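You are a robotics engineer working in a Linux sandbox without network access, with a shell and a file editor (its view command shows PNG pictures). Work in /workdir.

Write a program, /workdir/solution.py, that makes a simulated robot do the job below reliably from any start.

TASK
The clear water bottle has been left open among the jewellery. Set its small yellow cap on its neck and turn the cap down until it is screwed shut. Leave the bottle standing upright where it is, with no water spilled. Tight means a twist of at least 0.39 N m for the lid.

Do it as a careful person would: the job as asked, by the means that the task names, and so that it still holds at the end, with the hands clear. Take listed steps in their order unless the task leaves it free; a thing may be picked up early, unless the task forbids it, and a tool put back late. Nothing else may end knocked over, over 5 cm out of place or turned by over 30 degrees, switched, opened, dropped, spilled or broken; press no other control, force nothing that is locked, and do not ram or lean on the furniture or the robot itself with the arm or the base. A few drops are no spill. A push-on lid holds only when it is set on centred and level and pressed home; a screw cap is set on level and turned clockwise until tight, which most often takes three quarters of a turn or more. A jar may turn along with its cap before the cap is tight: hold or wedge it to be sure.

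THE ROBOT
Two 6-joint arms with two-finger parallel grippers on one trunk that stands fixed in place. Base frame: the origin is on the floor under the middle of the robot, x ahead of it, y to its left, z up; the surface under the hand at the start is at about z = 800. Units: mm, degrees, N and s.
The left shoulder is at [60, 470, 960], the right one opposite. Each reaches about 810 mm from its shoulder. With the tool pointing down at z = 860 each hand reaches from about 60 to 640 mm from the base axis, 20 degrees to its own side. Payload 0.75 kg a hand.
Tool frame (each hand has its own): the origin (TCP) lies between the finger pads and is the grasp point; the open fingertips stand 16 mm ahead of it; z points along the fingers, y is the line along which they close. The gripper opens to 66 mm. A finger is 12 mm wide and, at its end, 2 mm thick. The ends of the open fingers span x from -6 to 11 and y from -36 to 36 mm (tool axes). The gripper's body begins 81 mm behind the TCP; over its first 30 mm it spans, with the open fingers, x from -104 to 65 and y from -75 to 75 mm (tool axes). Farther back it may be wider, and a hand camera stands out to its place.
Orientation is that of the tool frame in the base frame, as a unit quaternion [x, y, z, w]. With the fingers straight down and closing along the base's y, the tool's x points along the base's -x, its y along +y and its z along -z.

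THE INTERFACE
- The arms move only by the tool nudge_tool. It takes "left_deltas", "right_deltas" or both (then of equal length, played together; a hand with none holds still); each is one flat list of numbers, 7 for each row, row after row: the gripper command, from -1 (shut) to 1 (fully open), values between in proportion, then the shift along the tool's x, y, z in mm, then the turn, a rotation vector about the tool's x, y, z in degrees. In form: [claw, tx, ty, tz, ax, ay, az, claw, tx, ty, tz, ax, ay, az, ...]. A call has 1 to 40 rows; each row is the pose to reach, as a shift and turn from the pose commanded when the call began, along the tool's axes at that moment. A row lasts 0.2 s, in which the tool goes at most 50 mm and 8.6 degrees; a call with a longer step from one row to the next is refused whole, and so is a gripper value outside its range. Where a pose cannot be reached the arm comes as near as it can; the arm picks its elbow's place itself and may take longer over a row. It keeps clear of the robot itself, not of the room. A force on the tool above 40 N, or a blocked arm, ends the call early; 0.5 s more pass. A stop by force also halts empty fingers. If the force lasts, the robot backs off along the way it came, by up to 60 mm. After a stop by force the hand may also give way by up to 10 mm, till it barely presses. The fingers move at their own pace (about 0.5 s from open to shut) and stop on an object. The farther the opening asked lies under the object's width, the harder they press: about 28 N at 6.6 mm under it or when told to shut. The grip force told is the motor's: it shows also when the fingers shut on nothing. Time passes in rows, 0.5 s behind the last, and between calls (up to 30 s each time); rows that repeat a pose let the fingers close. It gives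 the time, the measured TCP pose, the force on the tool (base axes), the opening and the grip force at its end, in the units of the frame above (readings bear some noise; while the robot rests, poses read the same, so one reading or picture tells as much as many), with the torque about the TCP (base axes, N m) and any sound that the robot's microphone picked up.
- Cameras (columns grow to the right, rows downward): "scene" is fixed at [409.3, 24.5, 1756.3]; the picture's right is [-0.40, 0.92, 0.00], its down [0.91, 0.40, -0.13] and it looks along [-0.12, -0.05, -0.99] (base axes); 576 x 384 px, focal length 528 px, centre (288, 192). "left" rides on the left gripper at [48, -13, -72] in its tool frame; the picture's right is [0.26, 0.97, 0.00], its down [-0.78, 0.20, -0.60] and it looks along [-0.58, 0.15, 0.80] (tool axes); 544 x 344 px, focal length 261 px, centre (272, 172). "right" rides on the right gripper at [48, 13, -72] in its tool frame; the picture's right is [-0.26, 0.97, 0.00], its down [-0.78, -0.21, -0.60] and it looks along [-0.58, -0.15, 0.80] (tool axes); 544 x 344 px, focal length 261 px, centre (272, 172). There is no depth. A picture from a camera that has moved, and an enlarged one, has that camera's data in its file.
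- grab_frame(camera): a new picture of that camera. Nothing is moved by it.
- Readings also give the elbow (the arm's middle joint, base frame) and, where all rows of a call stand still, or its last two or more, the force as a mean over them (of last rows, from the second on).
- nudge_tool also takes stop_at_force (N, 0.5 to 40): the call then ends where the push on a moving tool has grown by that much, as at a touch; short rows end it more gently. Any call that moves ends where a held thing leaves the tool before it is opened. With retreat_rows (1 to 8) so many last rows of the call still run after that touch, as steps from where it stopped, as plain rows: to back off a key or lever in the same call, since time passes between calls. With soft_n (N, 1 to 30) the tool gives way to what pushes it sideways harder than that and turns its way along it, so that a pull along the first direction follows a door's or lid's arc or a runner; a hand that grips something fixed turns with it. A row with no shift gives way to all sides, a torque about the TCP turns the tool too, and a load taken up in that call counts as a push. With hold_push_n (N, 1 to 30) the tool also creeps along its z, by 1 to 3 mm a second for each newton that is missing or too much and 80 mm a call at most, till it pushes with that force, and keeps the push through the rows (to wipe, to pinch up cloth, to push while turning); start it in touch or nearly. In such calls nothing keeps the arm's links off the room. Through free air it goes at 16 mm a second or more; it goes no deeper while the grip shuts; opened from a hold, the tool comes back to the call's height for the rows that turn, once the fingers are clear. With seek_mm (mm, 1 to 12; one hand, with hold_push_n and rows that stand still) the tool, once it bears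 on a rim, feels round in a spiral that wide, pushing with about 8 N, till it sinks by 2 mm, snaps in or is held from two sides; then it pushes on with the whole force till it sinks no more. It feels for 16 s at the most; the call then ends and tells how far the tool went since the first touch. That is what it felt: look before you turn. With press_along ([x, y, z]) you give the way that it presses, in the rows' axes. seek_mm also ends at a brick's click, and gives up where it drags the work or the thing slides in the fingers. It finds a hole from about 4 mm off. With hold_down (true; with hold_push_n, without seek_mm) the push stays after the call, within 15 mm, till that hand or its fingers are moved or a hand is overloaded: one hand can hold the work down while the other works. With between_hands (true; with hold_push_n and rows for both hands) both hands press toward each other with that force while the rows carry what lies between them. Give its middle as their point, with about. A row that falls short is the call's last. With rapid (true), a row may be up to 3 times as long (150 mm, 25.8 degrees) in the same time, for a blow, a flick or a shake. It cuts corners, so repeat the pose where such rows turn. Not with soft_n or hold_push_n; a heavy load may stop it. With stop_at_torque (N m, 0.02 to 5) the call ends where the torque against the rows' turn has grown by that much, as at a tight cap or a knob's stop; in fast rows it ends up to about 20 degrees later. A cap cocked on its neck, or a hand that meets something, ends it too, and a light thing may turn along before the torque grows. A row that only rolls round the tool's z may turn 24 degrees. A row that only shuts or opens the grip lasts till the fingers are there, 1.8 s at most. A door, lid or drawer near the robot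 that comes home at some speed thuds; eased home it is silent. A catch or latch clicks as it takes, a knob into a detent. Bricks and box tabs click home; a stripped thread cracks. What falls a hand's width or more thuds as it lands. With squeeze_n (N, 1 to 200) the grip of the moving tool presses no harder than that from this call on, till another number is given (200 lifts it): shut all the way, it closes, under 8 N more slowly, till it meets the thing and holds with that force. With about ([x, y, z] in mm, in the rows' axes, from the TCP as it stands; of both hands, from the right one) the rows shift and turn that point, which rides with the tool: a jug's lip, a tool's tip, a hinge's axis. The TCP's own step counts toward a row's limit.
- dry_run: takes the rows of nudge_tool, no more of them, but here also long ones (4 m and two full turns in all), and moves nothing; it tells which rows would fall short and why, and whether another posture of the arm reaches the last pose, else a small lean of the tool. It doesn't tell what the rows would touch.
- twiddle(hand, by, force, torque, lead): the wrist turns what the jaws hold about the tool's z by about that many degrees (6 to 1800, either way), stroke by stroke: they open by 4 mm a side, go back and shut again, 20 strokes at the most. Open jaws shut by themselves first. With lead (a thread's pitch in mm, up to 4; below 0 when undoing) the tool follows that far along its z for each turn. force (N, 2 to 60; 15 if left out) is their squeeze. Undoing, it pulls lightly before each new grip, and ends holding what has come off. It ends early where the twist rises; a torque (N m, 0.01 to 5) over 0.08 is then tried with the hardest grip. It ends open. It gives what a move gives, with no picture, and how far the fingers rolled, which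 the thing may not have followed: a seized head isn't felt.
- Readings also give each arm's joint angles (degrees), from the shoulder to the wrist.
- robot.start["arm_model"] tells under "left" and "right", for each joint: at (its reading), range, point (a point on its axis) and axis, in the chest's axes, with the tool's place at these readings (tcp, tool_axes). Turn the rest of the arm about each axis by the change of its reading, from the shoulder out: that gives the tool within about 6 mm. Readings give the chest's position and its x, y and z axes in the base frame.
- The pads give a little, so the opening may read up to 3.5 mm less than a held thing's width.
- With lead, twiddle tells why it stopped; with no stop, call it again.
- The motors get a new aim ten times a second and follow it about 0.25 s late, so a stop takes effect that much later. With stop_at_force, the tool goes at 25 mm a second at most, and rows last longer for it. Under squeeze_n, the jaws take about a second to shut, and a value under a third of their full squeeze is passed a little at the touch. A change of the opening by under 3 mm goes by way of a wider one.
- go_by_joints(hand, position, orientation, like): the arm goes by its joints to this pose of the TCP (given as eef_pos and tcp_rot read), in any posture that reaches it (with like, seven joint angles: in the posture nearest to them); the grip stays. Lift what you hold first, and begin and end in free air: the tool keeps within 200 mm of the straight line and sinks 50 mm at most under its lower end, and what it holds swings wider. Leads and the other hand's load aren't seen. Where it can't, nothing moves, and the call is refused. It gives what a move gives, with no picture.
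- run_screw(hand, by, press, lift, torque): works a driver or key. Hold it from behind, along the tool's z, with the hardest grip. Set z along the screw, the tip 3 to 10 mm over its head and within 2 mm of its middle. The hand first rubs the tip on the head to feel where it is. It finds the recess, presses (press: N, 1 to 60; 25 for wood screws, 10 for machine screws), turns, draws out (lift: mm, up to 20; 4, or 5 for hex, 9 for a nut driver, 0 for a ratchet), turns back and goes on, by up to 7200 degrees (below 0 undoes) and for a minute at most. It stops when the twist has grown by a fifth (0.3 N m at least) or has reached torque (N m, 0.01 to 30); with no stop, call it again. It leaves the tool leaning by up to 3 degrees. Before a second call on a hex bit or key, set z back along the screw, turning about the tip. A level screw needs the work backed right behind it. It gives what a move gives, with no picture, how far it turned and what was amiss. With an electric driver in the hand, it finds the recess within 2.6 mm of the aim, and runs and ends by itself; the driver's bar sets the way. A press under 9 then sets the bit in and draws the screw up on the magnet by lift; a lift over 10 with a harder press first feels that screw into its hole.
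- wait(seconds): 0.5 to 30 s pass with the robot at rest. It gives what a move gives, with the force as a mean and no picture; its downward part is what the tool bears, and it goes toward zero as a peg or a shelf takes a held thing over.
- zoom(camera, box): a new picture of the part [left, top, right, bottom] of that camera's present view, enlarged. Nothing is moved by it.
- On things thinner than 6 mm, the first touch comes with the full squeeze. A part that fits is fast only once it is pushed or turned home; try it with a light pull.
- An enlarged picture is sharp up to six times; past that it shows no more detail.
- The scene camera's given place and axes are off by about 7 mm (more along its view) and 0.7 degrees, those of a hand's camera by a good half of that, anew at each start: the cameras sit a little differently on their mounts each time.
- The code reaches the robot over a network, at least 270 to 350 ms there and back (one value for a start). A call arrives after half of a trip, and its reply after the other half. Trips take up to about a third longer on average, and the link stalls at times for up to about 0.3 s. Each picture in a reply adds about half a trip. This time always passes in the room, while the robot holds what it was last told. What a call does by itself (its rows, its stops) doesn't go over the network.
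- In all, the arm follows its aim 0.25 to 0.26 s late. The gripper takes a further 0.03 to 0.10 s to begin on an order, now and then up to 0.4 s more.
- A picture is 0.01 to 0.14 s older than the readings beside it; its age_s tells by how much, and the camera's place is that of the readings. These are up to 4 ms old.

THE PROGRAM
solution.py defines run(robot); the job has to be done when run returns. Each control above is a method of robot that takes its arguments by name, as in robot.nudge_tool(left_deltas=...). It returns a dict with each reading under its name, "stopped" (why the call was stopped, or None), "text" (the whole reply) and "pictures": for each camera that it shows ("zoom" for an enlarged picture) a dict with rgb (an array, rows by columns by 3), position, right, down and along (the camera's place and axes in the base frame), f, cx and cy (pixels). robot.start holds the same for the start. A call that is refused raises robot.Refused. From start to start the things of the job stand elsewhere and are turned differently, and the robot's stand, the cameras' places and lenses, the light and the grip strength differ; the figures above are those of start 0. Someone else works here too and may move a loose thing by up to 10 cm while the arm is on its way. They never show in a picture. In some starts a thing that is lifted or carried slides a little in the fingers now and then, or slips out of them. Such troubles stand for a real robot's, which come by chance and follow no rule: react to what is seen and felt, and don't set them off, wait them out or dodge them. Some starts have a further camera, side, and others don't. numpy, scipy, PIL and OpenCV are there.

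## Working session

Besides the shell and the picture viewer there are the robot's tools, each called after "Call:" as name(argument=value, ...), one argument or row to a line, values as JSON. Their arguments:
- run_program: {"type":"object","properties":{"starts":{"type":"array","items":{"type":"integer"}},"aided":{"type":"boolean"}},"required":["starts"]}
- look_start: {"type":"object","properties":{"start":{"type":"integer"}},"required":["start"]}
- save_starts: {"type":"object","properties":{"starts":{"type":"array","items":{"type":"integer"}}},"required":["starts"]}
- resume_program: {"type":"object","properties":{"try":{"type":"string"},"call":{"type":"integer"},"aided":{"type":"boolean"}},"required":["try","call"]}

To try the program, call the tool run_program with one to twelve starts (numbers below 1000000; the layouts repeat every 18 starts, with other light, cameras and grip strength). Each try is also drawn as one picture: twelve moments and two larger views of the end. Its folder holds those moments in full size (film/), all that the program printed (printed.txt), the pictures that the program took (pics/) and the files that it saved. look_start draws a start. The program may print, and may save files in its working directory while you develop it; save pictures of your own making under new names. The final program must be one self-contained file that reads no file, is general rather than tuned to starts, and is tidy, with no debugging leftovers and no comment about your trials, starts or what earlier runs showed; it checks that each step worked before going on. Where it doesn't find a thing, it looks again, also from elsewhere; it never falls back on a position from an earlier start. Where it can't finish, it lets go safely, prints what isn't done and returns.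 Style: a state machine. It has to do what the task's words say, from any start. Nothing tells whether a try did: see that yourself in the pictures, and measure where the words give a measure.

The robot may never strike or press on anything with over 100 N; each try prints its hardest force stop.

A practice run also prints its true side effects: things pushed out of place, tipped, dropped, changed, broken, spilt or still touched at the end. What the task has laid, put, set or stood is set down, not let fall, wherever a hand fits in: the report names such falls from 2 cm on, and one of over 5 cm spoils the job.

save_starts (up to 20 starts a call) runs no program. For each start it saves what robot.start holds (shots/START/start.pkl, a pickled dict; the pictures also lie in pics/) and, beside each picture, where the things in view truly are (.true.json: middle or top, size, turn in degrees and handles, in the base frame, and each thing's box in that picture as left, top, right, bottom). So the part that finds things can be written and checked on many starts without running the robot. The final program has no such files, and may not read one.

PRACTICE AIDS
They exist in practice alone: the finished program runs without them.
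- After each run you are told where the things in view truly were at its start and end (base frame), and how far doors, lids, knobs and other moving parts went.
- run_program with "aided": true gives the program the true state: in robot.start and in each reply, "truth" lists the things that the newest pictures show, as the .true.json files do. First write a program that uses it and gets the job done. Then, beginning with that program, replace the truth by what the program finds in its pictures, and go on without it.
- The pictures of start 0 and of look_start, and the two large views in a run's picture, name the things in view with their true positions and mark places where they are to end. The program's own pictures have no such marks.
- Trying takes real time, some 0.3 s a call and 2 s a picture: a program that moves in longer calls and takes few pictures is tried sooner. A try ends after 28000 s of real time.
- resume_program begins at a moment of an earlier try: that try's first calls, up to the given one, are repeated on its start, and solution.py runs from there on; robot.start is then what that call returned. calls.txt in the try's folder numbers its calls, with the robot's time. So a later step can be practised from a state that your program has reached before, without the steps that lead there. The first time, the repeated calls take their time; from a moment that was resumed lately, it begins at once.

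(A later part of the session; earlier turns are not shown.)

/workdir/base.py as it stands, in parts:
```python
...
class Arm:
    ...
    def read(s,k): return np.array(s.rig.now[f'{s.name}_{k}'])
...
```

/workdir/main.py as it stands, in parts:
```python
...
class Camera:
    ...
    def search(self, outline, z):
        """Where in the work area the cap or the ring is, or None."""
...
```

```bash
cd /workdir && cat > tl.py <<'E'
import re,sys,glob,numpy as np
for pat in sys.argv[1:]:
  for d in sorted(glob.glob(f'runs/{pat}*')):
    T=open(d+'/log.txt').read()
    print('==',d)
    on=False;out=[];last=None
    for l in T.split('\n'):
        if l.startswith('STATE'):
            on=on or 'hold_bottle' in l
            if on:out.append('\n'+l.split()[1]+':')
            last=None
        if not on:continue
        m=re.search(r' w\[(.*?)\]y-?\d+t(\d+)(?: l\[(.*?)\])?',l)
        if m:
            w=np.array(m.group(1).split(),int);s=f"w{w[0]},{w[1]},{w[2]}t{m.group(2)}"
            if m.group(3):
                c=np.array(m.group(3).split(),int)
                if abs(c-w)[:2].max()<20:s+=f"d{c[0]-w[0]},{c[1]-w[1]}"
            if s!=last:out.append(s)
            last=s
        m=re.search(r'tilt \[(.*?)\]',l)
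        if m:out.append('<'+l.split()[2]+' '+m.group(1)+'>')
    print(' '.join(out))
E
python tl.py 019_start121 026_start132 031
```

```text
== runs/019_start121

hold_bottle: w581,111,906t0 <ring 5.5 -2.7> <ring 7.1 -1.8> <ring 6.9 -1.8> <ring 7.3 -1.7> w576,112,907t3 w581,111,906t0 w580,111,907t0 w579,112,907t1 w573,114,908t4 w573,115,908t5 
sight_neck: w573,115,908t5 <ring -5.5 1.9> <ring -5.2 0.6> <cap_ 0.3 -0.2> <cap_ 0.3 -0.2> w573,115,908t5d-18,8 
seat_cap: <cap_ 0.4 -0.5> <cap_ 0.4 -0.6> <ring -6.8 0.7> w573,115,908t5d-13,3 <cap_ -5.4 0.8> <cap_ -5.4 0.8> <ring -5.4 -1.> w573,115,908t5d-11,1 <cap_ -5.9 -1.> <cap_ -5.9 -1.> <ring -5.2 -1.2> w573,115,908t5d-10,0 <cap_ -6.5 -0.2> <cap_ -6.5 -0.2> <ring -4.6 -1.8> 
regrip: w573,115,908t5d-10,0 
regrip: w573,115,908t5d-10,0 w572,115,908t6d-10,0 
turn_cap: w573,115,908t5d-11,1 w572,115,908t6d-10,1 w572,115,908t5d-10,0 w572,115,908t6d-10,1 w572,115,908t6d-10,0 w573,115,908t6d-11,0 w573,115,908t5d-11,0 
regrip: w573,115,908t5d-11,0 w573,115,908t5d-10,0 w572,115,908t6d-10,1 
turn_cap: w572,115,908t6d-11,1 w572,115,908t6d-10,0 w572,115,908t6d-10,1 w572,115,908t6d-10,0 
regrip: w572,115,908t6d-10,0 w572,115,908t5d-10,0 w572,115,908t6d-10,0 
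turn_cap: w572,115,908t6d-10,1 w572,115,908t6d-11,1 w572,115,908t6d-10,1 
regrip: w572,115,908t6d-10,1 w572,115,908t6d-10,0 
turn_cap: w572,115,908t6d-10,0 w572,115,908t5d-10,0 w572,115,908t6d-10,0 
regrip: w572,115,908t6d-10,0 w572,115,908t5d-10,0 
turn_cap: w572,115,908t6d-10,0 w572,115,908t6d-11,1 w572,115,908t6d-10,0 w572,115,908t6d-10,1 w572,115,908t6d-10,0 
inspect: w572,115,908t6d-10,0 
finish: w572,115,908t5d-10,0 w580,115,907t1d-3,0 w582,115,906t0d0,0 <cap_ -0.3 -1.1>
== runs/026_start132

hold_bottle: w474,163,906t0 <ring 0.8 1.6> <ring -3.8 0.8> <ring -4.1 0.8> <ring -2.8 5.2> <ring -3.1 5.9> w473,163,907t0 w474,165,907t1 
sight_neck: w474,165,907t1 <ring 3.5 3.4> <ring 3.7 1.8> <cap_ 0.6 -0.4> <cap_ 0.5 -0.5> w474,165,907t1d-11,8 
seat_cap: <cap_ 0.4 0.1> <cap_ 0.4 0.1> <ring 3.6 0.3> w474,165,907t1d-3,4 <cap_ 3.5 1.2> <cap_ 3.5 1.1> <ring 4.2 0.2> w474,165,907t1d0,0 <cap_ 3.9 0.8> <cap_ 3.9 0.8> <ring 3.8 0.2> w474,165,907t1d-2,3 <cap_ 3.8 0.> <cap_ 3.8 0.> <ring 4.2 0.1> w474,165,907t1d-3,2 <cap_ 4.4 -0.1> <cap_ 4.4 -0.1> <ring 3.8 0.> w474,165,907t1d0,1 <cap_ 3.8 -0.1> <cap_ 3.8 -0.2> <ring 4.1 0.2> w475,164,907t1d-1,1 <cap_ 2.8 0.9> <cap_ 2.8 0.9> <ring 4. -0.1> w472,167,907t2d-2,2 w469,167,908t4d8,15 w469,167,908t3d8,16 <cap_ 0.4 3.6> <cap_ 0.4 3.6> <ring 5.3 3.2> w469,167,908t3d-2,6 <cap_ 1.6 4.4> <cap_ 1.6 4.4> <ring 5.3 2.4> w470,166,908t3d-2,6 <cap_ 4.2 3.6> <cap_ 4.1 3.6> <ring 5.5 2.4> w470,166,908t3d3,9 <cap_ 5.9 1.6> <cap_ 5.9 1.7> <ring 6.8 2.1> w470,166,908t3d5,3 <cap_ 6.6 2.5> <cap_ 6.6 2.5> <ring 7.1 1.7> w470,166,908t3d4,4 <cap_ 7.2 1.6> <cap_ 7.2 1.7> <ring 7. 1.8> w470,166,908t3d3,5 <cap_ 4.1 3.> <cap_ 4. 3.> <ring 6.1 1.9> 
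regrip: w470,166,908t3d3,5 w470,166,907t3d3,5 w470,166,907t3d3,4 w471,166,907t3d2,4 w471,166,907t3d3,4 w471,166,907t3d2,5 
turn_cap: w470,167,907t3d1,4 w469,167,907t3d2,5 w470,166,907t3d2,5 w470,167,907t3d1,4 w470,167,907t2d1,4 w471,166,907t2d2,4 
regrip: w471,166,907t2d2,4 w471,166,907t2d2,3 w471,166,907t2d3,3 w470,167,907t2d2,4 
turn_cap: w471,167,907t2d1,3 w471,166,907t2d2,4 w472,166,907t2d2,3 w471,166,907t2d2,4 w471,166,907t2d2,3 w472,166,907t2d2,3 w472,165,907t2d4,3 w472,165,907t2d4,2 w472,166,907t2d3,2 
regrip: w472,166,907t2d2,2 w472,167,907t2d1,2 
turn_cap: w471,167,907t2d1,2 w473,166,907t1d1,1 w472,167,907t1d1,1 w472,167,907t1d2,1 w473,166,907t1d1,2 w473,166,907t1d2,1 w473,166,907t1d1,1 
regrip: w473,166,907t1d1,1 w472,167,907t1d1,1 
turn_cap: w472,167,907t1d1,1 w473,167,907t1d1,0 w473,167,907t1d0,0 w473,167,907t1d1,0 
inspect: w473,167,907t1d1,0 
finish: w473,167,907t1d1,0 w473,167,907t0d0,0 w472,167,906t0d0,0 <cap_ -2.6 -2.4>
== runs/031_start204

hold_bottle: w474,163,906t0 <ring 1.4 1.5> <ring -4.2 1.> <ring -4.8 0.5> <ring -4.8 1.1> <ring -3.4 5.4> <ring -3.9 5.8> w474,163,907t0 w477,163,907t0 
sight_neck: w477,163,907t0 <ring 2.2 3.9> w477,164,907t0 <ring 2.7 2.2> <cap_ 2.6 -1.2> <cap_ 2.6 -1.1> w477,164,907t0d-10,7 
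seat_cap: <cap_ 2.3 -0.6> <cap_ 2.3 -0.6> <ring 3.5 0.9> w477,164,907t0d-3,1 <cap_ 3. 1.5> <cap_ 3. 1.5> <ring 3.4 0.8> w477,164,907t0d-1,0 <cap_ 3.4 1.1> <cap_ 3.3 1.2> <ring 3.1 0.9> w476,164,907t1d-1,1 <cap_ 1.6 1.9> <cap_ 1.6 1.9> <ring 2.7 0.6> w476,165,907t1d-2,1 w476,165,907t1d-1,1 w476,164,907t1d-1,1 
regrip: w476,164,907t1d-1,1 w476,164,907t1d0,1 w477,164,907t1d-1,1 w477,164,907t0d-1,0 
turn_cap: w477,164,907t0d0,0 w477,164,907t0d-1,0 w477,165,907t1d-1,0 w477,165,907t1d-1,-1 w477,164,907t1d0,-1 w477,164,907t1d-1,-1 w477,164,907t1d0,-1 w477,164,907t1d-1,-1 w477,165,907t1d-1,-1 
regrip: w477,165,907t1d-1,-1 w477,165,907t0d-1,-1 
turn_cap: w477,165,907t1d-1,-1 w477,165,907t0d-1,-1 w477,165,907t1d-1,-1 w477,164,907t1d0,-1 w477,164,907t1d0,0 w477,165,907t1d-1,-1 
regrip: w477,165,907t1d-1,-1 w477,165,907t0d0,-1 
regrip: w477,165,907t0d0,-1 w477,164,907t0d0,0 w477,164,907t0d-1,1 
turn_cap: w477,164,907t1d-1,1 w476,165,907t1d-1,0 w477,165,907t1d-1,-1 w477,165,907t0d-1,-1 w477,164,907t1d0,-1 w477,164,907t0d0,0 
regrip: w477,164,907t0d0,0 w477,165,907t0d0,-1 w477,164,907t0d0,0 
turn_cap: w476,165,907t1d-1,1 w476,165,907t1d-2,1 w476,165,907t1d-1,1 w476,165,907t0d0,0 w477,165,907t0d-1,0 w476,164,907t0d0,1 w477,164,906t0d0,0 
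inspect: w477,164,906t0d0,0 
finish: w477,164,906t0d0,0 <cap_ -1.5 0.9>
```

```bash
cd /workdir && awk '/STATE hold_bottle/,/STATE inspect/' runs/019_start121/log.txt | cut -c1-210 | sed -n '12,90p'
```

```text
#32 54.2 r [605. 89.5 1009.6] e [1.4 -0.9 -13.3] h68 F [-9 -8 7] Mz 0.40 0.07 g 66.0 q [38 70 20 -90 -30 95] w[581 111 906]y51t0 l[552 228 1067]y-93t2
#33 56.2 r [601.9 92.4 983.1] miss [-0.6 -1.6 19.3] e [2.7 -4.2 6.6] h68 F [2 1 4] Mz -0.35 0.05 g 66.0 q [39 70 25 -81 -30 84] w[581 111 906]y51t0 l[552 228 1067]y-93t2 right hand out of reach, approached as f
#34 57.5 r [599.5 93.4 980.3] miss [-3. -0.6 16.5] e [-2.4 -0.5 5.2] h69 F [3 3 3] Mz -0.37 0.02 g 66.0 q [39 70 25 -79 -31 82] w[581 111 906]y51t0 l[552 228 1067]y-93t2 right hand out of reach, approached as f
#35 58.6 r [598.7 93.5 977.7] miss [-3.8 -0.5 13.9] e [-5.4 0.4 3.] h69 F [0 1 5] Mz -0.35 0.02 g 66.0 q [39 70 26 -79 -31 82] w[581 111 906]y51t0 l[552 228 1067]y-93t2 right hand out of reach, approached as fa
#36 60.1 r [600.2 91.6 977.8] e [1.5 -1.9 0.1] h69 F [-5 -4 6] Mz -0.36 0.04 g 40.2 q [39 70 26 -79 -32 82] w[576 112 907]y51t3 l[552 228 1067]y-93t2
#37 61.6 r [600.1 91.8 974.2] e [1.4 -1.7 -3.5] h69 F [-10 -10 6] Mz 0.31 0.05 g 66.0 q [39 70 26 -79 -32 82] w[581 111 906]y51t0 l[552 228 1067]y-93t2
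#38 63.2 r [600.1 90.9 961.9] miss [1.1 -1.2 0.7] e [2.7 -2.7 0.3] h69 F [-1 -2 4] Mz 0.26 0.04 g 66.0 q [39 71 27 -77 -31 80] w[581 111 906]y51t0 l[552 228 1068]y-93t2
#39 64.8 r [601. 90.3 958.2] miss [2. -1.8 -3.] e [4.7 -4.4 -29.3] h68 F [19 14 -9] Mz 0.36 0.02 g 66.0 q [39 70 28 -75 -31 77] w[580 111 907]y51t0 l[552 228 1068]y-93t2
#40 66.1 r [597.7 93.7 965.3] miss [-1.3 1.6 4.1] e [5.2 -4.4 -37.1] h69 F [-2 -3 -4] Mz -0.34 -0.01 g 66.0 q [39 71 26 -77 -31 80] w[579 112 907]y52t1 l[552 228 1068]y-93t2
#41 67.5 r [596.4 94.7 967.6] e [3.9 -3.4 -34.8] h70 F [-4 -4 0] Mz -0.04 0.02 g 47.1 q [39 71 26 -78 -32 80] w[573 114 908]y52t4 l[552 228 1068]y-93t2
#42 69.1 r [595.9 94.2 967.1] miss [-0.5 -0.5 23.5] e [-0.5 -1. 2.1] h70 F [5 5 2] Mz -0.41 -0.01 g 47.1 q [39 71 28 -72 -32 74] w[573 115 908]y52t5 l[552 228 1068]y-93t2 right hand out of reach, approached as 
STATE sight_neck 69.1 turned 0 twist 0.00 heads 69 -11 -68 drift [0. 0. 0.]
#43 70.3 l [546.2 228.7 1078.1] miss [-0.6 0.2 8.2] e [3.6 -3.1 -19.9] h-34 F [17 -8 5] Mz -0.08 -0.26 g 30.6 q [24 8 87 12 40 -17] w[573 115 908]y52t5 l[548 229 1067]y-93t1
 p15 left ring [564.9 115.8 999.5] d [-8.4 -3.6 0.] tilt [-5.5 1.9] 0.98 0.81 tool [0.7 -82.5 111.7]
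#45 73.2 l [547. 173.8 1056.5] miss [1.4 2.2 11.3] e [-2.9 3.8 -8.] h-34 F [-15 10 -4] Mz -0.03 -0.27 g 30.6 q [30 14 84 5 36 -7] w[573 115 908]y52t5 l[550 174 1045]y-93t1
 p16 left ring [563.5 116.4 1001.4] d [-1.4 0.6 3.6] tilt [-5.2 0.6] 0.97 0.94 tool [8. -38.1 71.3]
 p17 left cap_ [549.8 172.9 1045.3] d [-1.9 -1.1 1.1] tilt [0.3 -0.2] 0.88 0.76 tool [6.2 0.8 9.8]
 p17 left cap_ [549.7 172.9 1045.3] d [-1.9 -1.1 1.1] tilt [0.3 -0.2] 0.88 0.76 tool [6.2 0.8 9.8]
#48 76.8 l [552.3 122. 1044.2] miss [1.2 -1.9 1.8] e [-0.8 2.2 -7.3] h-34 F [-16 12 -7] Mz -0.04 -0.19 g 30.6 q [36 21 76 -2 38 2] w[573 115 908]y52t5 l[555 123 1033]y-93t2
STATE seat_cap 76.8 turned 0 twist 0.00 heads 69 -11 -68 drift [0. 0. 0.]
 p18 left cap_ [555.4 121.5 1032.] d [0.5 0.2 -0.9] tilt [0.4 -0.5] 0.87 0.84 tool [6.7 1.3 10.6]
 p18 left cap_ [555.4 121.5 1032.] d [0.5 0.2 -0.9] tilt [0.4 -0.6] 0.87 0.84 tool [6.7 1.3 10.6]
 p18 left ring [563.4 115.2 1002.3] d [-0.1 -1.2 1.7] tilt [-6.8 0.7] 0.92 0.91 tool [20.7 0.4 38.7]
 OVER 7.6 30.5 ang 6.9
#50 79.9 l [555.9 116.3 1035.1] miss [-0.1 0.1 -5.2] e [3.5 -1.1 -26.6] h-34 F [18 -12 2] Mz 0.07 -0.12 g 30.6 q [37 20 81 -8 28 7] w[573 115 908]y52t5 l[560 118 1023]y-92t4
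 p19 left cap_ [559.3 115.8 1023.9] d [-1. 0.2 0.6] tilt [-5.4 0.8] 0.82 0.80 tool [6.8 1. 9.5]
 p19 left cap_ [559.3 115.8 1023.9] d [-1. 0.2 0.6] tilt [-5.4 0.8] 0.82 0.82 tool [6.8 1. 9.5]
 p19 left ring [562.9 114.3 1001.7] d [-0.5 -0.9 -0.6] tilt [-5.4 -1.] 0.93 0.93 tool [21.7 0.7 26.5]
 OVER 2.2 22.5 ang 1.3
#52 83.3 l [557.4 114.1 1036.4] miss [0.3 -0.3 0.2] e [-1.2 2.1 -8.1] h-34 F [-15 12 -4] Mz -0.08 -0.12 g 30.6 q [37 21 80 -11 29 8] w[573 115 908]y52t5 l[562 116 1025]y-92t5
 p20 left cap_ [561.3 114.3 1025.1] d [0.3 0.4 -0.2] tilt [-5.9 -1.] 0.81 0.82 tool [6.9 1.5 9.6]
 p20 left cap_ [561.2 114.3 1025.1] d [0.3 0.4 -0.2] tilt [-5.9 -1.] 0.81 0.82 tool [7. 1.5 9.6]
 p20 left ring [563.2 114.2 1001.9] d [0.3 -0.1 0.2] tilt [-5.2 -1.2] 0.92 0.94 tool [23.9 1. 25.5]
 OVER 0.5 23.3 ang 0.5
#54 86.7 l [558.5 113.4 1025.8] miss [0.1 -0.4 0.6] e [-0. -0.9 1.7] h-34 F [2 -3 9] Mz -0.03 0.07 g 30.6 q [37 22 81 -11 28 8] w[573 115 908]y52t5 l[563 115 1014]y-92t6
 p21 left cap_ [562. 113.2 1014.2] d [-0.3 -0.4 -0.3] tilt [-6.5 -0.2] 0.80 0.81 tool [7.2 1. 9.7]
 p21 left cap_ [562. 113.2 1014.2] d [-0.3 -0.4 -0.3] tilt [-6.5 -0.2] 0.80 0.82 tool [7.1 1. 9.7]
 p21 left ring [562.4 114. 1001.1] d [-0.8 -0.2 -0.8] tilt [-4.6 -1.8] 0.85 0.92 tool [17.3 1. 18.]
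 OVER 0.8 13.1 ang 2.1 H13.2 D[-0.1 0. -0.]
#57 90.7 l [558.6 113.3 1025.9] miss [0.1 -0.1 -0.4] e [-0.7 -0.4 -20.5] h-34 F [-4 3 -7] Mz -0.09 -0.11 g 30.4 q [37 22 81 -11 28 9] w[573 115 908]y52t5 l[563 115 1014]y-92t5
#58 92.2 l [559.1 114.3 1026.5] e [-0.2 0.6 -19.9] h-34 F [1 1 -2] Mz 0.05 -0.08 g 59.3 q [37 22 81 -12 28 9] w[573 115 908]y52t5 l[563 115 1014]y-92t5
#59 93.7 l [534.2 133.5 1040.5] miss [0.2 0.5 -3.2] e [3. -3.7 -22.6] h-34 F [13 -11 0] Mz -0.02 -0.06 g 59.3 q [36 17 82 -3 36 4] w[573 115 908]y52t5 l[563 115 1014]y-92t5
STATE regrip 93.7 turned 0 twist 0.00 heads 69 -11 -68 drift [0. 0. 0.]
#60 94.7 r [595.7 93.9 967.] e [-0.2 -0.3 -0.1] h70 F [2 2 2] Mz -0.07 0.02 g 46.9 q [39 71 28 -72 -32 73] w[573 115 908]y52t5 l[563 115 1014]y-92t5
#61 96.9 l [550.1 146.7 1043.9] miss [-0.1 0.6 1.9] e [-1.8 0.6 -7.7] h-68 F [-20 7 -6] Mz 0.25 -0.05 g 59.3 q [24 24 70 37 56 -58] w[573 115 908]y52t5 l[563 115 1014]y-92t5 H13.4 D[1.8 1. -3.2]
#63 101.2 l [525.3 120.7 1047.9] miss [-2.2 0.6 -1.] e [-1.8 2.1 -7.8] h-11 F [-14 14 -6] Mz -0.18 -0.07 g 59.3 q [44 20 75 -31 49 46] w[573 115 908]y52t5 l[563 115 1014]y-92t5 H13.4 D[3.4 0.4 -6.3]
#65 104.7 l [561.7 113.6 1034.6] miss [2. -0.6 4.2] e [-2.3 0. -7.7] h-11 F [-6 4 1] Mz 0.27 0.02 g 59.3 q [44 25 75 -42 41 55] w[573 115 908]y52t5 l[563 115 1014]y-92t5 H13.4 D[-1.2 -0.9 -0.2]
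#67 107.1 l [559.1 115.3 1022.3] miss [0.6 2. -2.9] e [2.1 1.4 -2.] h-11 F [2 -2 4] Mz -0.02 -0.04 g 59.3 q [44 25 76 -43 40 56] w[573 115 908]y52t5 l[563 115 1014]y-92t5 H13.6 D[0.1 -0.3 -0.1]
#69 109.3 l [557.5 113.5 1023.2] miss [-1.1 0.5 -2.] e [-0.6 2.3 -9.3] h-11 F [-12 14 -5] Mz -0.28 -0.01 g 59.3 q [44 25 76 -42 41 55] w[573 115 908]y52t5 l[563 115 1014]y-92t5 H13.6 D[-0.2 0.1 0.2]
#71 111.9 l [559. 112.3 1027.3] miss [0.5 -0.8 1.9] e [-1.2 -1.9 -21.] h-11 F [-3 2 -4] Mz 0.13 -0.02 g 59.3 q [44 25 75 -42 41 55] w[573 115 908]y52t5 l[563 115 1014]y-92t5 H13.6 D[-0.1 -0.1 -0.2]
#73 114.1 l [558.4 114.1 1023.1] miss [-0. 1.1 -2.1] e [1.2 -2.7 -20.3] h-11 F [12 -14 2] Mz 0.28 -0.06 g 59.3 q [44 25 76 -42 41 55] w[573 115 908]y52t5 l[563 115 1014]y-92t5 H13.6 D[0.2 0.1 0.]
#75 116.8 l [559.3 111.4 1028.5] miss [0.7 -1.7 3.3] e [0.1 -1.2 -26.3] h-12 F [-2 4 -7] Mz -0.16 -0.02 g 59.3 q [44 25 75 -41 41 54] w[573 115 908]y52t5 l[563 115 1014]y-92t5 H13.4 D[-0.1 -0.2 -0.1]
#77 119.6 l [558.8 115.6 1022.6] miss [0.2 2.7 -2.5] e [1.8 -0.3 -1.] h-11 F [2 -1 5] Mz -0.25 0.02 g 59.3 q [44 26 76 -42 41 55] w[573 115 908]y52t5 l[563 115 1014]y-92t5 H13.6 D[0.1 0.2 0.3]
#79 122.2 l [558.1 112.8 1023.8] miss [-0.6 -0.3 -1.6] e [0.4 1.5 -28.5] h-11 F [-4 3 -7] Mz 0.19 0.01 g 59.3 q [44 26 75 -41 41 54] w[573 115 908]y52t5 l[563 115 1014]y-92t5 H13.6 D[-0.1 -0. 0.]
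#81 124.5 l [558.5 112.9 1025.2] miss [0.4 0.1 0.9] e [0.4 -1.8 -18.] h-11 F [11 -12 3] Mz 0.17 -0.01 g 59.3 q [44 26 75 -41 41 54] w[573 115 908]y52t5 l[563 115 1014]y-92t5
#82 125.7 l [557.8 113.8 1024.3] e [-0.3 -0.9 -18.9] h-11 F [-3 3 -5] Mz -0.30 0.03 g 59.3 q [44 25 75 -41 42 54] w[573 115 908]y52t5 l[563 115 1014]y-92t5
#83 127.2 l [529.9 119.2 1044.1] miss [-0. -0.2 -1.4] e [2.4 -1.4 -29.5] h-11 F [0 0 -8] Mz -0.20 0.02 g 59.3 q [44 21 75 -31 49 47] w[573 115 908]y52t5 l[563 115 1014]y-92t5
STATE regrip 127.2 turned 0 twist 0.00 heads 69 -11 -68 drift [0. -0. 0.1]
#84 128.3 r [595.6 93.9 967.] e [-0.3 -0.3 -0.1] h70 F [0 1 3] Mz 0.05 -0.20 g 46.9 q [39 71 28 -72 -32 73] w[573 115 908]y52t5 l[563 115 1014]y-92t5
#85 131.3 l [550.9 146.9 1042.] miss [0.3 1.3 3.1] e [-1.6 0.2 -7.5] h-68 F [-20 6 -5] Mz 0.27 -0.02 g 59.3 q [24 24 70 37 55 -58] w[573 115 908]y52t5 l[563 115 1014]y-92t5 H13.4 D[1.7 1.3 -0.7]
#87 135.9 l [528.1 120.5 1047.6] miss [-1.8 0.9 0.1] e [-1.5 1.7 -8.1] h-11 F [-13 14 -6] Mz -0.22 -0.04 g 59.3 q [44 21 75 -31 49 46] w[573 115 908]y52t5 l[563 115 1014]y-92t5 H13.6 D[1.2 0.6 -5.]
#89 139.2 l [560.7 113.2 1038.] miss [1. -0.6 7.7] e [-3.4 0.2 -6.8] h-11 F [-8 7 1] Mz 0.31 0.00 g 59.3 q [44 25 75 -42 41 55] w[573 115 908]y52t5 l[563 115 1014]y-92t5 H13.4 D[-1.4 -0.5 -0.1]
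#91 141.8 l [558.6 114.5 1022.] miss [0.2 1.2 -3.2] e [0.9 1.2 -1.4] h-12 F [0 0 4] Mz -0.05 0.04 g 59.3 q [44 25 76 -43 40 55] w[573 115 908]y52t5 l[563 115 1014]y-92t5 H13.6 D[0.1 -0.3 -0.2]
#93 143.9 l [558.7 113.5 1024.] miss [0.2 0.4 -1.] e [-0.3 2.7 -7.6] h-11 F [-13 15 -4] Mz -0.29 0.02 g 59.3 q [44 25 76 -43 41 55] w[573 115 908]y52t5 l[563 115 1014]y-92t5 H13.6 D[0. 0.3 0.2]
#95 146.6 l [558.1 111.6 1024.5] e [-0.9 0.8 -7.1] h-11 F [-13 14 0] Mz -0.22 0.03 g 30.1 q [44 26 76 -43 41 55] w[572 115 908]y52t6 l[562 115 1014]y-90t6
STATE turn_cap 146.6 turned 0 twist 0.00 heads 69 -11 -68 drift [0. -0. 0.1]
#96 147.9 l [557.9 112.5 1024.] miss [-0.2 0.2 4.2] e [0.9 -4. -19.2] h-22 F [13 -14 3] Mz 0.20 -0.03 g 30.1 q [41 23 80 -34 32 40] w[573 115 908]y52t5 l[562 116 1014]y-101t6
#97 149.3 l [558. 113.6 1023.3] miss [-0.2 0.6 4.3] e [0.6 -3.9 -20.] h-33 F [15 -14 4] Mz 0.17 -0.09 g 30.1 q [38 22 82 -15 26 13] w[572 115 908]y52t6 l[562 116 1014]y-112t6
#98 150.6 l [558.9 114. 1022.8] miss [0.5 0.3 4.5] e [-3.4 -1.4 -6.1] h-44 F [-17 10 0] Mz 0.05 0.07 g 30.1 q [34 22 81 8 27 -17] w[572 115 908]y52t5 l[562 115 1014]y-122t6
#99 151.9 l [559.1 115. 1022.] miss [0.4 0.8 4.4] e [-3.6 -0.9 -6.5] h-55 F [-18 10 0] Mz 0.15 0.05 g 30.1 q [31 23 79 26 33 -43] w[572 115 908]y52t6 l[562 116 1014]y-134t6
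#100 153.1 l [559.5 115.5 1021.1] miss [0.5 0.8 4.2] e [-3.5 -0.9 -6.8] h-65 F [-18 8 0] Mz 0.19 0.00 g 30.1 q [28 26 74 35 42 -58] w[572 115 908]y52t6 l[562 115 1014]y-144t6
#101 154.2 l [559.7 115.4 1020.9] miss [0.6 0.7 4.1] e [-3.4 -1. -6.8] h-68 F [-19 8 0] Mz 0.28 0.04 g 30.1 q [28 26 73 37 44 -61] w[572 115 908]y52t6 l[562 115 1014]y-146t6
#102 155.5 l [559.8 115.3 1021.] miss [0.1 -0.1 -0.4] e [-1.6 -2. -22.6] h-67 F [-9 4 -4] Mz -0.03 0.13 g 30.1 q [28 27 72 36 44 -60] w[573 115 908]y52t6 l[562 115 1014]y-146t6
#103 156.9 l [560.7 115.7 1021.8] e [-0.7 -1.6 -21.8] h-68 F [1 -1 -1] Mz -0.26 0.00 g 59.1 q [28 27 72 36 44 -61] w[573 115 908]y52t5 l[562 115 1014]y-146t5
#104 158.6 l [552.3 145. 1041.4] miss [2.2 0.1 1.4] e [1.8 -2. -31.2] h-67 F [3 -2 -7] Mz 0.14 0.03 g 59.1 q [24 25 70 36 55 -57] w[573 115 908]y52t5 l[562 115 1014]y-146t5
STATE regrip 158.6 turned 57 twist 0.12 heads 69 -11 -68 drift [0. -0. 0.1]
#105 159.7 r [595.2 94.1 967.] e [-0.7 -0.1 -0.1] h70 F [0 0 2] Mz 0.05 -0.03 g 46.7 q [39 71 28 -72 -33 73] w[573 115 908]y52t5 l[562 115 1014]y-146t5
#106 161.1 l [551. 145. 1044.9] miss [0.5 -0.1 4.8] e [-2. -0.4 -6.9] h-68 F [-14 5 -2] Mz 0.05 0.02 g 59.1 q [24 24 70 37 55 -58] w[573 115 908]y52t5 l[562 115 1014]y-146t5 H13.0 D[0.9 2. -2.]
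#108 165.5 l [530.3 122. 1045.9] miss [-0.2 1.5 1.6] e [-1.3 1.9 -7.7] h-12 F [-13 14 -6] Mz -0.17 -0.03 g 59.1 q [44 21 75 -31 48 46] w[573 115 908]y52t5 l[562 115 1014]y-146t5 H12.8 D[-0.4 -0. -2.2]
```

```bash
cd /workdir && awk '{printf "%s:%s:%s ", $1,$2,substr($4,1,1)}' runs/030_start204/calls.txt | cut -c560-; cat > solution.py <<'E'
def run(robot):
    r = robot.wait(seconds=0.5)
    for k in sorted(r):
        if k.startswith(("left_", "right_")) and "elbow" not in k:
            print(k, r[k])
    for c in ("scene", "left", "right"):
        for t in robot.grab_frame(camera=c).get("truth", []):
            if t["name"] in ("water bottle", "lid"):
                print(c, t["name"], t["centre"], t["yaw"], t["tilt"])
E
```

```text
9:n 59:95.2:z 60:96.7:z 61:98.4:n 62:100.2:n 63:101.5:n 64:102.5:n 65:104.9:n 66:105.2:z 67:110.1:n 68:110.5:z 69:113.2:n 70:113.5:z 71:115.2:n 72:115.6:z 73:118.3:n 74:119.5:n 75:120.7:n 76:122.0:n 77:123.3:n 78:124.5:n 79:125.7:n 80:126.9:n 81:128.0:n 82:129.2:n 83:130.6:n 84:132.1:n 85:133.1:n 86:134.4:n 87:134.8:z 88:139.9:n 89:140.2:z 90:143.3:n 91:143.6:z 92:145.5:n 93:145.8:z 94:148.6:n 95:149.8:n 96:151.1:n 97:152.3:n 98:153.5:n 99:154.8:n 100:156.0:n 101:157.2:n 102:158.2:n 103:159.2:n 104:160.7:n 105:161.9:n 106:162.9:n 107:163.9:n 108:164.3:z 109:169.2:n 110:169.5:z 111:172.6:n 112:172.9:z 113:174.6:n 114:174.9:z 115:177.3:n 116:178.5:n 117:179.8:n 118:181.1:n 119:182.4:n 120:183.6:n 121:184.8:n 122:186.2:n 123:187.2:n 124:188.3:n 125:189.7:n 126:191.1:n 127:192.1:n 128:193.2:n 129:193.5:z 130:198.3:n 131:198.7:z 132:201.6:n 133:202.0:z 134:203.8:n 135:204.1:z 136:206.7:n 137:208.1:n 138:209.3:n 139:210.3:n 140:211.3:n 141:212.5:n 142:213.5:n 143:214.7:n 144:215.7:n 145:217.0:n 146:218.8:n 147:220.2:n 148:221.3:n 149:221.6:z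 150:224.3:n 151:226.1:n 152:227.6:n 153:230.1:n 154:232.1:n 155:234.3:n 156:237.9:g 157:238.9:n 158:239.2:z 
```

Call:
resume_program(
  try="030_start204",
  call=149,
  aided=true,
)

```text
start 204: the program ran to its end; ended at 225 s after 4 calls; force stops 0; side effects: water bottle is still touched; picture: runs/032_start204/film.png
truly, at the start (base frame, mm): water bottle middle [474.0, 163.0, 906.0], turned 154.0 degrees; lid middle [420.0, -80.0, 806.0], turned -90.0 degrees
truly, at the end (base frame, mm): water bottle middle [480.0, 166.0, 908.0], turned 148.0 degrees; lid middle [478.0, 156.0, 1011.0], turned 2.0 degrees; cleaning basket middle [780.0, 235.0, 824.0], turned -90.0 degrees; rose gold butterfly bracelet chain middle [646.0, -143.0, 844.0]; silver butterfly bracelet chain middle [684.0, -144.0, 846.0]; rose gold butterfly bracelet middle [649.0, -182.0, 854.0], turned -88.0 degrees; bracelet display block middle [668.0, -182.0, 827.0], turned -90.0 degrees; silver butterfly bracelet middle [686.0, -181.0, 854.0], turned -88.0 degrees; white ring dish middle [860.0, 110.0, 809.0], turned -90.0 degrees; cleaner lid middle [807.0, 420.0, 894.0], turned to -0.0 degrees (shut 0.0, open 105.0); rose gold butterfly bracelet chain middle [649.0, -220.0, 844.0]; ultrasonic cleaner middle [795.0, 420.0, 845.0], turned -90.0 degrees
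truly, parts that move: cleaner start key slides from 0 (shut) to 2 (open) mm: -0 at the start, -0 to -0 on the way, -0 at the end; cleaner lid turns from 0 (shut) to 105 (open) degrees: -0 at the start, -0 to -0 on the way, -0 at the end
left_contact_force [11.2, -7.1, 2.3]
left_eef_pos [457.5, 188.4, 1032.1]
left_grip_force 0.1
left_grip_width 59.4
left_joint angles [32.1, 0.2, 0.0, 106.6, 15.9, 29.7, -21.7]
left_mean force [11.07, -7.35, 1.99]
left_moment [0.1, 0.4, -0.08]
left_tcp_rot [0.34, 0.859, -0.142, 0.356]
right_contact_force [1.6, 1.1, -0.2]
right_eef_pos [451.9, 171.8, 953.4]
right_grip_force 26.9
right_grip_width 46.7
right_joint angles [50.1, 63.1, 0.0, 45.9, -60.8, -39.7, 51.0]
right_mean force [0.66, 0.58, -0.38]
right_moment [0.05, 0.1, -0.01]
right_tcp_rot [-0.483, 0.495, 0.461, 0.556]
scene water bottle [480.0, 166.0, 908.0] 148.0 6
scene lid [478.0, 156.0, 1011.0] 2.0 6
left water bottle [480.0, 166.0, 908.0] 148.0 6
left lid [478.0, 156.0, 1011.0] 2.0 6
right water bottle [480.0, 166.0, 908.0] 148.0 6
right lid [478.0, 156.0, 1011.0] 2.0 6
```

```bash
cd /workdir && cat > solution.py <<'E'
def run(robot):
    r = robot.wait(seconds=0.5)
    print(*[(k, r[k]) for k in sorted(r) if k.endswith(("eef_pos", "grip_width", "contact_force"))])
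    print(*[(t["name"], t["centre"], t["yaw"], t["tilt"]) for t in robot.grab_frame(camera="right").get("truth", []) if t["name"] in ("water bottle", "lid")])
E
```

```text
(no output)
```

Call:
resume_program(
  try="030_start204",
  call=45,
  aided=true,
)

```text
start 204: the program ran to its end; ended at 72 s after 2 calls; force stops 0; side effects: water bottle is still touched; water bottle/cap is still touched; picture: runs/033_start204/film.png
truly, at the start (base frame, mm): water bottle middle [474.0, 163.0, 906.0], turned 154.0 degrees; lid middle [420.0, -80.0, 806.0], turned -90.0 degrees
truly, at the end (base frame, mm): water bottle middle [478.0, 163.0, 907.0], turned 154.0 degrees; lid middle [439.0, 267.0, 1046.0], turned -86.0 degrees; green ring dish middle [600.0, 290.0, 809.0], turned -90.0 degrees; cleaning basket middle [780.0, 235.0, 824.0], turned -90.0 degrees; jewellery scale middle [595.0, 450.0, 811.0], turned -90.0 degrees; cleaner start key middle [731.0, 368.0, 834.0], slid to -0.0 (shut 0.0, open 2.0); rose gold butterfly bracelet chain middle [646.0, -143.0, 844.0]; silver butterfly bracelet chain middle [684.0, -144.0, 846.0]; rose gold butterfly bracelet middle [649.0, -182.0, 854.0], turned -88.0 degrees; bracelet display block middle [668.0, -182.0, 827.0], turned -90.0 degrees; silver butterfly bracelet middle [686.0, -181.0, 854.0], turned -88.0 degrees; white ring dish middle [860.0, 110.0, 809.0], turned -90.0 degrees; cleaner lid middle [807.0, 420.0, 894.0], turned to -0.0 degrees (shut 0.0, open 105.0); ultrasonic cleaner middle [795.0, 420.0, 845.0], turned -90.0 degrees
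truly, parts that move: cleaner start key slides from 0 (shut) to 2 (open) mm: -0 at the start, -0 to -0 on the way, -0 at the end; cleaner lid turns from 0 (shut) to 105 (open) degrees: -0 at the start, -0 to -0 on the way, -0 at the end
('left_contact_force', [-1.0, 1.1, 3.1]) ('left_eef_pos', [439.8, 272.2, 1056.6]) ('left_grip_width', 30.2) ('right_contact_force', [-11.5, -13.0, 8.2]) ('right_eef_pos', [450.4, 171.7, 948.8]) ('right_grip_width', 48.1)
('water bottle', [478.0, 163.0, 907.0], 154.0, 1) ('lid', [439.0, 267.0, 1046.0], -86.0, 2)
```

Call:
resume_program(
  try="030_start204",
  call=72,
  aided=true,
)

```text
start 204: the program ran to its end; ended at 118 s after 2 calls; force stops 0; side effects: water bottle is still touched; picture: runs/034_start204/film.png
truly, at the start (base frame, mm): water bottle middle [474.0, 163.0, 906.0], turned 154.0 degrees; lid middle [420.0, -80.0, 806.0], turned -90.0 degrees
truly, at the end (base frame, mm): water bottle middle [479.0, 162.0, 907.0], turned 154.0 degrees; lid middle [479.0, 162.0, 1013.0], turned -87.0 degrees; green ring dish middle [600.0, 290.0, 809.0], turned -90.0 degrees; cleaning basket middle [780.0, 235.0, 824.0], turned -90.0 degrees; cleaner start key middle [731.0, 368.0, 834.0], slid to -0.0 (shut 0.0, open 2.0); rose gold butterfly bracelet chain middle [646.0, -143.0, 844.0]; silver butterfly bracelet chain middle [684.0, -144.0, 846.0]; rose gold butterfly bracelet middle [649.0, -182.0, 854.0], turned -88.0 degrees; bracelet display block middle [668.0, -182.0, 827.0], turned -90.0 degrees; silver butterfly bracelet middle [686.0, -181.0, 854.0], turned -88.0 degrees; white ring dish middle [860.0, 110.0, 809.0], turned -90.0 degrees; cleaner lid middle [807.0, 420.0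, 894.0], turned to -0.0 degrees (shut 0.0, open 105.0); ultrasonic cleaner middle [795.0, 420.0, 845.0], turned -90.0 degrees
truly, parts that move: cleaner start key slides from 0 (shut) to 2 (open) mm: -0 at the start, -0 to -0 on the way, -0 at the end; cleaner lid turns from 0 (shut) to 105 (open) degrees: -0 at the start, -0 to -0 on the way, -0 at the end
('left_contact_force', [-5.4, 4.6, 1.3]) ('left_eef_pos', [484.3, 176.8, 1015.8]) ('left_grip_width', 59.4) ('right_contact_force', [3.3, 2.7, 0.1]) ('right_eef_pos', [451.3, 171.8, 949.2]) ('right_grip_width', 47.8)
('water bottle', [479.0, 162.0, 907.0], 154.0, 0) ('lid', [479.0, 162.0, 1013.0], -87.0, 0)
```

Call:
resume_program(
  try="030_start204",
  call=93,
  aided=true,
)

```text
start 204: the program ran to its end; ended at 148 s after 2 calls; force stops 0; side effects: water bottle is still touched; picture: runs/035_start204/film.png
truly, at the start (base frame, mm): water bottle middle [474.0, 163.0, 906.0], turned 154.0 degrees; lid middle [420.0, -80.0, 806.0], turned -90.0 degrees
truly, at the end (base frame, mm): water bottle middle [478.0, 165.0, 907.0], turned 154.0 degrees; lid middle [478.0, 161.0, 1013.0], turned -164.0 degrees; dull silver twist ring middle [612.0, 272.0, 805.0], turned -30.0 degrees; green ring dish middle [600.0, 290.0, 809.0], turned -90.0 degrees; dull gold band middle [585.0, 305.0, 805.0], turned -80.0 degrees; cleaning basket middle [780.0, 235.0, 824.0], turned -90.0 degrees; jewellery scale middle [595.0, 450.0, 811.0], turned -90.0 degrees; cleaner start key middle [731.0, 368.0, 834.0], slid to -0.0 (shut 0.0, open 2.0); rose gold butterfly bracelet chain middle [646.0, -143.0, 844.0]; silver butterfly bracelet chain middle [684.0, -144.0, 846.0]; rose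 gold butterfly bracelet middle [649.0, -182.0, 854.0], turned -88.0 degrees; bracelet display block middle [668.0, -182.0, 827.0], turned -90.0 degrees; silver butterfly bracelet middle [686.0, -181.0, 854.0], turned -88.0 degrees; white ring dish middle [860.0, 110.0, 809.0], turned -90.0 degrees; cleaner lid middle [807.0, 420.0, 894.0], turned to -0.0 degrees (shut 0.0, open 105.0); ultrasonic cleaner middle [795.0, 420.0, 845.0], turned -90.0 degrees
truly, parts that move: cleaner start key slides from 0 (shut) to 2 (open) mm: -0 at the start, -0 to -0 on the way, -0 at the end; cleaner lid turns from 0 (shut) to 105 (open) degrees: -0 at the start, -0 to -0 on the way, -0 at the end
('left_contact_force', [-6.4, 7.5, -0.2]) ('left_eef_pos', [482.4, 173.8, 1017.2]) ('left_grip_width', 59.4) ('right_contact_force', [-0.1, -0.1, 0.5]) ('right_eef_pos', [450.2, 172.6, 950.1]) ('right_grip_width', 47.6)
('water bottle', [478.0, 165.0, 907.0], 154.0, 2) ('lid', [478.0, 161.0, 1013.0], -164.0, 2)
```

Call:
resume_program(
  try="030_start204",
  call=95,
  aided=true,
)

```text
start 204: the program ran to its end; ended at 152 s after 2 calls; force stops 0; side effects: water bottle is still touched; water bottle/cap is still touched; picture: runs/036_start204/film.png
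truly, at the start (base frame, mm): water bottle middle [474.0, 163.0, 906.0], turned 154.0 degrees; lid middle [420.0, -80.0, 806.0], turned -90.0 degrees
truly, at the end (base frame, mm): water bottle middle [479.0, 164.0, 907.0], turned 154.0 degrees; lid middle [479.0, 160.0, 1013.0], turned -174.0 degrees; dull silver twist ring middle [612.0, 272.0, 805.0], turned -30.0 degrees; green ring dish middle [600.0, 290.0, 809.0], turned -90.0 degrees; cleaning basket middle [780.0, 235.0, 824.0], turned -90.0 degrees; jewellery scale middle [595.0, 450.0, 811.0], turned -90.0 degrees; cleaner start key middle [731.0, 368.0, 834.0], slid to -0.0 (shut 0.0, open 2.0); rose gold butterfly bracelet chain middle [646.0, -143.0, 844.0]; silver butterfly bracelet chain middle [684.0, -144.0, 846.0]; rose gold butterfly bracelet middle [649.0, -182.0, 854.0], turned -88.0 degrees; bracelet display block middle [668.0, -182.0, 827.0], turned -90.0 degrees; silver butterfly bracelet middle [686.0, -181.0, 854.0], turned -88.0 degrees; white ring dish middle [860.0, 110.0, 809.0], turned -90.0 degrees; cleaner lid middle [807.0, 420.0, 894.0], turned to -0.0 degrees (shut 0.0, open 105.0); ultrasonic cleaner middle [795.0, 420.0, 845.0], turned -90.0 degrees
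truly, parts that move: cleaner start key slides from 0 (shut) to 2 (open) mm: -0 at the start, -0 to -0 on the way, -0 at the end; cleaner lid turns from 0 (shut) to 105 (open) degrees: -0 at the start, -0 to -0 on the way, -0 at the end
('left_contact_force', [12.4, -11.6, 2.2]) ('left_eef_pos', [483.9, 174.7, 1016.8]) ('left_grip_width', 30.4) ('right_contact_force', [-0.5, -1.0, -0.1]) ('right_eef_pos', [451.2, 171.8, 950.3]) ('right_grip_width', 47.6)
('water bottle', [479.0, 164.0, 907.0], 154.0, 2) ('lid', [479.0, 160.0, 1013.0], -174.0, 2)
```

Call:
resume_program(
  try="030_start204",
  call=114,
  aided=true,
)

```text
start 204: the program ran to its end; ended at 177 s after 2 calls; force stops 0; side effects: water bottle is still touched; picture: runs/037_start204/film.png
truly, at the start (base frame, mm): water bottle middle [474.0, 163.0, 906.0], turned 154.0 degrees; lid middle [420.0, -80.0, 806.0], turned -90.0 degrees
truly, at the end (base frame, mm): water bottle middle [478.0, 166.0, 908.0], turned 154.0 degrees; lid middle [478.0, 159.0, 1012.0], turned 119.0 degrees; dull silver twist ring middle [612.0, 272.0, 805.0], turned -30.0 degrees; green ring dish middle [600.0, 290.0, 809.0], turned -90.0 degrees; cleaning basket middle [780.0, 235.0, 824.0], turned -90.0 degrees; jewellery scale middle [595.0, 450.0, 811.0], turned -90.0 degrees; cleaner start key middle [731.0, 368.0, 834.0], slid to -0.0 (shut 0.0, open 2.0); rose gold butterfly bracelet chain middle [646.0, -143.0, 844.0]; silver butterfly bracelet chain middle [684.0, -144.0, 846.0]; rose gold butterfly bracelet middle [649.0, -182.0, 854.0], turned -88.0 degrees; bracelet display block middle [668.0, -182.0, 827.0], turned -90.0 degrees; silver butterfly bracelet middle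 [686.0, -181.0, 854.0], turned -88.0 degrees; white ring dish middle [860.0, 110.0, 809.0], turned -90.0 degrees; cleaner lid middle [807.0, 420.0, 894.0], turned to -0.0 degrees (shut 0.0, open 105.0); ultrasonic cleaner middle [795.0, 420.0, 845.0], turned -90.0 degrees
truly, parts that move: cleaner start key slides from 0 (shut) to 2 (open) mm: -0 at the start, -0 to -0 on the way, -0 at the end; cleaner lid turns from 0 (shut) to 105 (open) degrees: -0 at the start, -0 to -0 on the way, -0 at the end
('left_contact_force', [-5.5, 5.0, 1.9]) ('left_eef_pos', [482.8, 171.8, 1016.1]) ('left_grip_width', 59.4) ('right_contact_force', [0.3, 0.3, -0.9]) ('right_eef_pos', [450.2, 172.6, 951.0]) ('right_grip_width', 47.6)
('water bottle', [478.0, 166.0, 908.0], 154.0, 4) ('lid', [478.0, 159.0, 1012.0], 119.0, 4)
```

```bash
cd /workdir && awk '/STATE hold_bottle/,/STATE inspect/' runs/031_start204/log.txt | grep -E '^#[0-9]+ [0-9.]+ r ' | cut -c1-230 | tail -14; python - <<'E'
import re,glob
for d in sorted(glob.glob('runs/02[689]_*')+glob.glob('runs/031*')):
    T=open(d+'/log.txt').read()
    if 'STATE sight_neck' not in T:continue
    l=[x for x in T.split('STATE sight_neck')[0].split('\n') if x.startswith('#')][-1]
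    h=l.split()[2]
    R=[x.split('\n')[1] for x in T.split('STATE regrip')[1:]]
    f=lambda x:(re.search(r' e \[\S+ \S+ (\S+)\]',x).group(1),re.search(r' F \[\S+ \S+ (\S+)\]',x).group(1),re.search(r' g (\S+)',x).group(1))
    t=[int(x) for x in re.findall(r' w\[.*?\]y-?\d+t(\d+)',T)]
    print(d[5:],max(t),h,'OUT' if 'out of reach' in l else '',f(l),f(R[0]),f(R[-1]))
E
```

```text
#31 47.5 r [428.3 91.6 990.3] miss [-1.1 1.4 -3.] e [-1.9 -3.1 -11.7] h85 F [-11 -14 3] Mz 0.39 0.12 g 66.1 q [46 42 78 -58 -47 44] w[474 163 906]y154t0 l[435 274 1067]y-87t2
#33 50.0 r [438.4 130.8 995.1] miss [1.9 0.4 -1.3] e [0.5 -2.2 -10.8] h85 F [-13 -16 2] Mz 0.32 0.09 g 66.1 q [48 48 65 -62 -42 50] w[474 163 906]y154t0 l[435 274 1067]y-87t2
#35 52.6 r [442.9 175.1 993.8] miss [-1.3 0.4 -2.] e [-0.1 -1.4 -13.5] h85 F [-14 -20 4] Mz 0.38 0.05 g 66.1 q [51 58 47 -70 -36 62] w[474 163 906]y154t0 l[435 274 1067]y-87t2
#37 54.5 r [447.6 173.3 993.4] miss [0.3 0.5 0.3] e [-1.4 1.1 -14.1] h85 F [-14 -17 5] Mz -0.42 0.05 g 66.1 q [50 58 46 -70 -37 62] w[474 163 906]y154t0 l[435 274 1067]y-87t2
#39 56.6 r [448. 173.4 993.7] e [-1. 1.2 -13.8] h84 F [-13 -15 4] Mz -0.41 0.04 g 66.1 q [50 58 46 -70 -37 62] w[474 163 906]y154t0 l[435 274 1067]y-87t2
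#40 58.6 r [449.4 172.7 947.] miss [2.2 0.3 1.8] e [-0.5 0.6 -13.8] h85 F [-12 -14 6] Mz -0.38 0.05 g 66.1 q [50 63 46 -65 -39 56] w[474 163 906]y154t0 l[435 274 1067]y-87t2
#41 60.0 r [447.9 172.2 941.5] miss [0.7 -0.2 -3.7] e [-0.3 -0.8 -42.5] h84 F [14 15 -10] Mz 0.35 0.04 g 66.1 q [50 63 47 -64 -39 54] w[474 163 906]y154t0 l[435 274 1067]y-87t2
#42 61.9 r [447.3 172.3 943.2] e [-0.9 -0.7 -40.8] h84 F [12 14 -4] Mz 0.20 0.08 g 51.6 q [50 63 47 -64 -39 54] w[474 163 907]y154t0 l[435 274 1068]y-87t2
#43 63.5 r [449.6 172.5 943.5] miss [2.3 0.2 24.3] e [-0.6 -0.8 -6.2] h84 F [-14 -16 9] Mz -0.32 0.04 g 51.6 q [50 64 46 -61 -40 51] w[477 163 907]y154t0 l[435 274 1068]y-87t2
#61 86.4 r [448.7 173.9 943.7] e [-1.5 0.6 -6.] h84 F [-6 -6 6] Mz -0.03 0.03 g 51.6 q [50 64 45 -61 -40 51] w[476 164 907]y154t1 l[475 165 1013]y-88t1
#82 115.8 r [449.6 173.4 943.8] e [-0.6 0.1 -5.9] h84 F [-2 -2 5] Mz 0.15 0.32 g 51.3 q [50 64 45 -61 -40 51] w[477 165 907]y154t1 l[476 164 1012]y-163t1
#107 149.1 r [449.7 173.3 943.9] e [-0.5 -0. -5.8] h84 F [1 1 4] Mz 0.11 0.15 g 51.3 q [50 64 45 -61 -40 51] w[477 165 907]y154t1 l[476 164 1012]y121t1
#131 179.7 r [449.8 173.4 943.9] e [-0.4 0.1 -5.8] h84 F [1 0 5] Mz 0.04 -0.26 g 51.3 q [50 64 45 -61 -40 51] w[477 165 907]y154t0 l[477 164 1011]y121t0
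#154 213.2 r [449.8 173.4 943.9] e [-0.4 0.1 -5.8] h84 F [0 2 5] Mz 0.15 0.10 g 51.3 q [50 64 45 -61 -40 51] w[477 164 907]y154t0 l[477 164 1011]y43t0
026_start128 1 r  ('3.4', '11', '51.2') ('3.5', '8', '51.2') ('3.6', '8', '51.0')
026_start129 1 r  ('5.7', '12', '51.5') ('6.', '10', '51.2') ('6.2', '8', '50.8')
026_start131 1 r  ('-0.4', '2', '58.1') ('-0.2', '6', '58.1') ('-0.1', '6', '57.8')
026_start132 4 r  ('0.5', '10', '47.4') ('2.8', '8', '46.2') ('2.6', '8', '46.1')
026_start135 2 r  ('5.5', '13', '49.5') ('6.', '8', '49.5') ('6.1', '8', '49.3')
026_start136 1 r  ('7.3', '13', '55.3') ('7.7', '10', '54.9') ('8.4', '10', '54.7')
026_start137 1 r  ('-2.4', '11', '50.2') ('-2.1', '8', '50.0') ('-0.5', '9', '49.3')
026_start139 0 r  ('-10.5', '9', '51.4') ('-10.4', '4', '51.1') ('-9.7', '4', '50.7')
026_start140 1 r  ('0.2', '2', '59.9') ('0.2', '6', '59.6') ('-0.4', '7', '59.6')
026_start141 2 l  ('14.', '13', '51.4') ('13.6', '12', '51.3') ('14.', '12', '51.1')
026_start142 3 r  ('2.9', '12', '52.3') ('5.', '9', '50.9') ('4.8', '9', '50.6')
026_start143 1 r  ('3.6', '12', '52.8') ('3.5', '9', '52.8') ('4.', '7', '52.4')
028_start1003 1 r  ('-4.2', '9', '47.0') ('-3.8', '6', '46.2') ('-3.7', '6', '46.2')
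028_start123457 1 r  ('0.7', '11', '49.4') ('0.8', '-1', '49.2') ('2.', '2', '48.5')
028_start15016 1 l  ('9.', '13', '49.6') ('9.2', '5', '49.4') ('10.3', '3', '48.7')
028_start2024 2 r  ('4.6', '11', '52.0') ('4.5', '9', '52.0') ('4.3', '9', '52.0')
028_start23456 1 r  ('4.6', '11', '49.9') ('4.7', '2', '49.7') ('5.5', '2', '49.3')
028_start3511 1 r  ('10.7', '14', '51.8') ('11.6', '12', '51.3') ('11.9', '11', '50.9')
028_start4700 1 r  ('2.4', '10', '49.7') ('2.5', '1', '49.7') ('4.4', '1', '48.2')
028_start48212 2 r  ('4.9', '12', '50.2') ('5.', '10', '50.0') ('5.2', '9', '49.9')
028_start500002 2 r  ('8.1', '14', '50.4') ('9.3', '4', '49.6') ('9.9', '4', '48.9')
028_start77777 2 r  ('4.9', '12', '48.5') ('5.9', '10', '47.9') ('6.1', '9', '47.7')
028_start900005 1 r  ('-11.1', '3', '49.6') ('-11.1', '3', '49.3') ('-9.7', '4', '47.7')
028_start9001 1 r  ('11.', '14', '47.7') ('11.3', '5', '47.4') ('12.', '5', '47.4')
029_start15016 1 l  ('5.7', '10', '49.1') ('5.9', '2', '48.9') ('7.1', '3', '48.3')
029_start500002 1 r  ('4.2', '11', '53.8') ('4.5', '8', '53.5') ('4.7', '8', '53.1')
031_start204 1 r  ('-6.2', '9', '51.6') ('-6.', '6', '51.6') ('-5.8', '5', '51.3')
```

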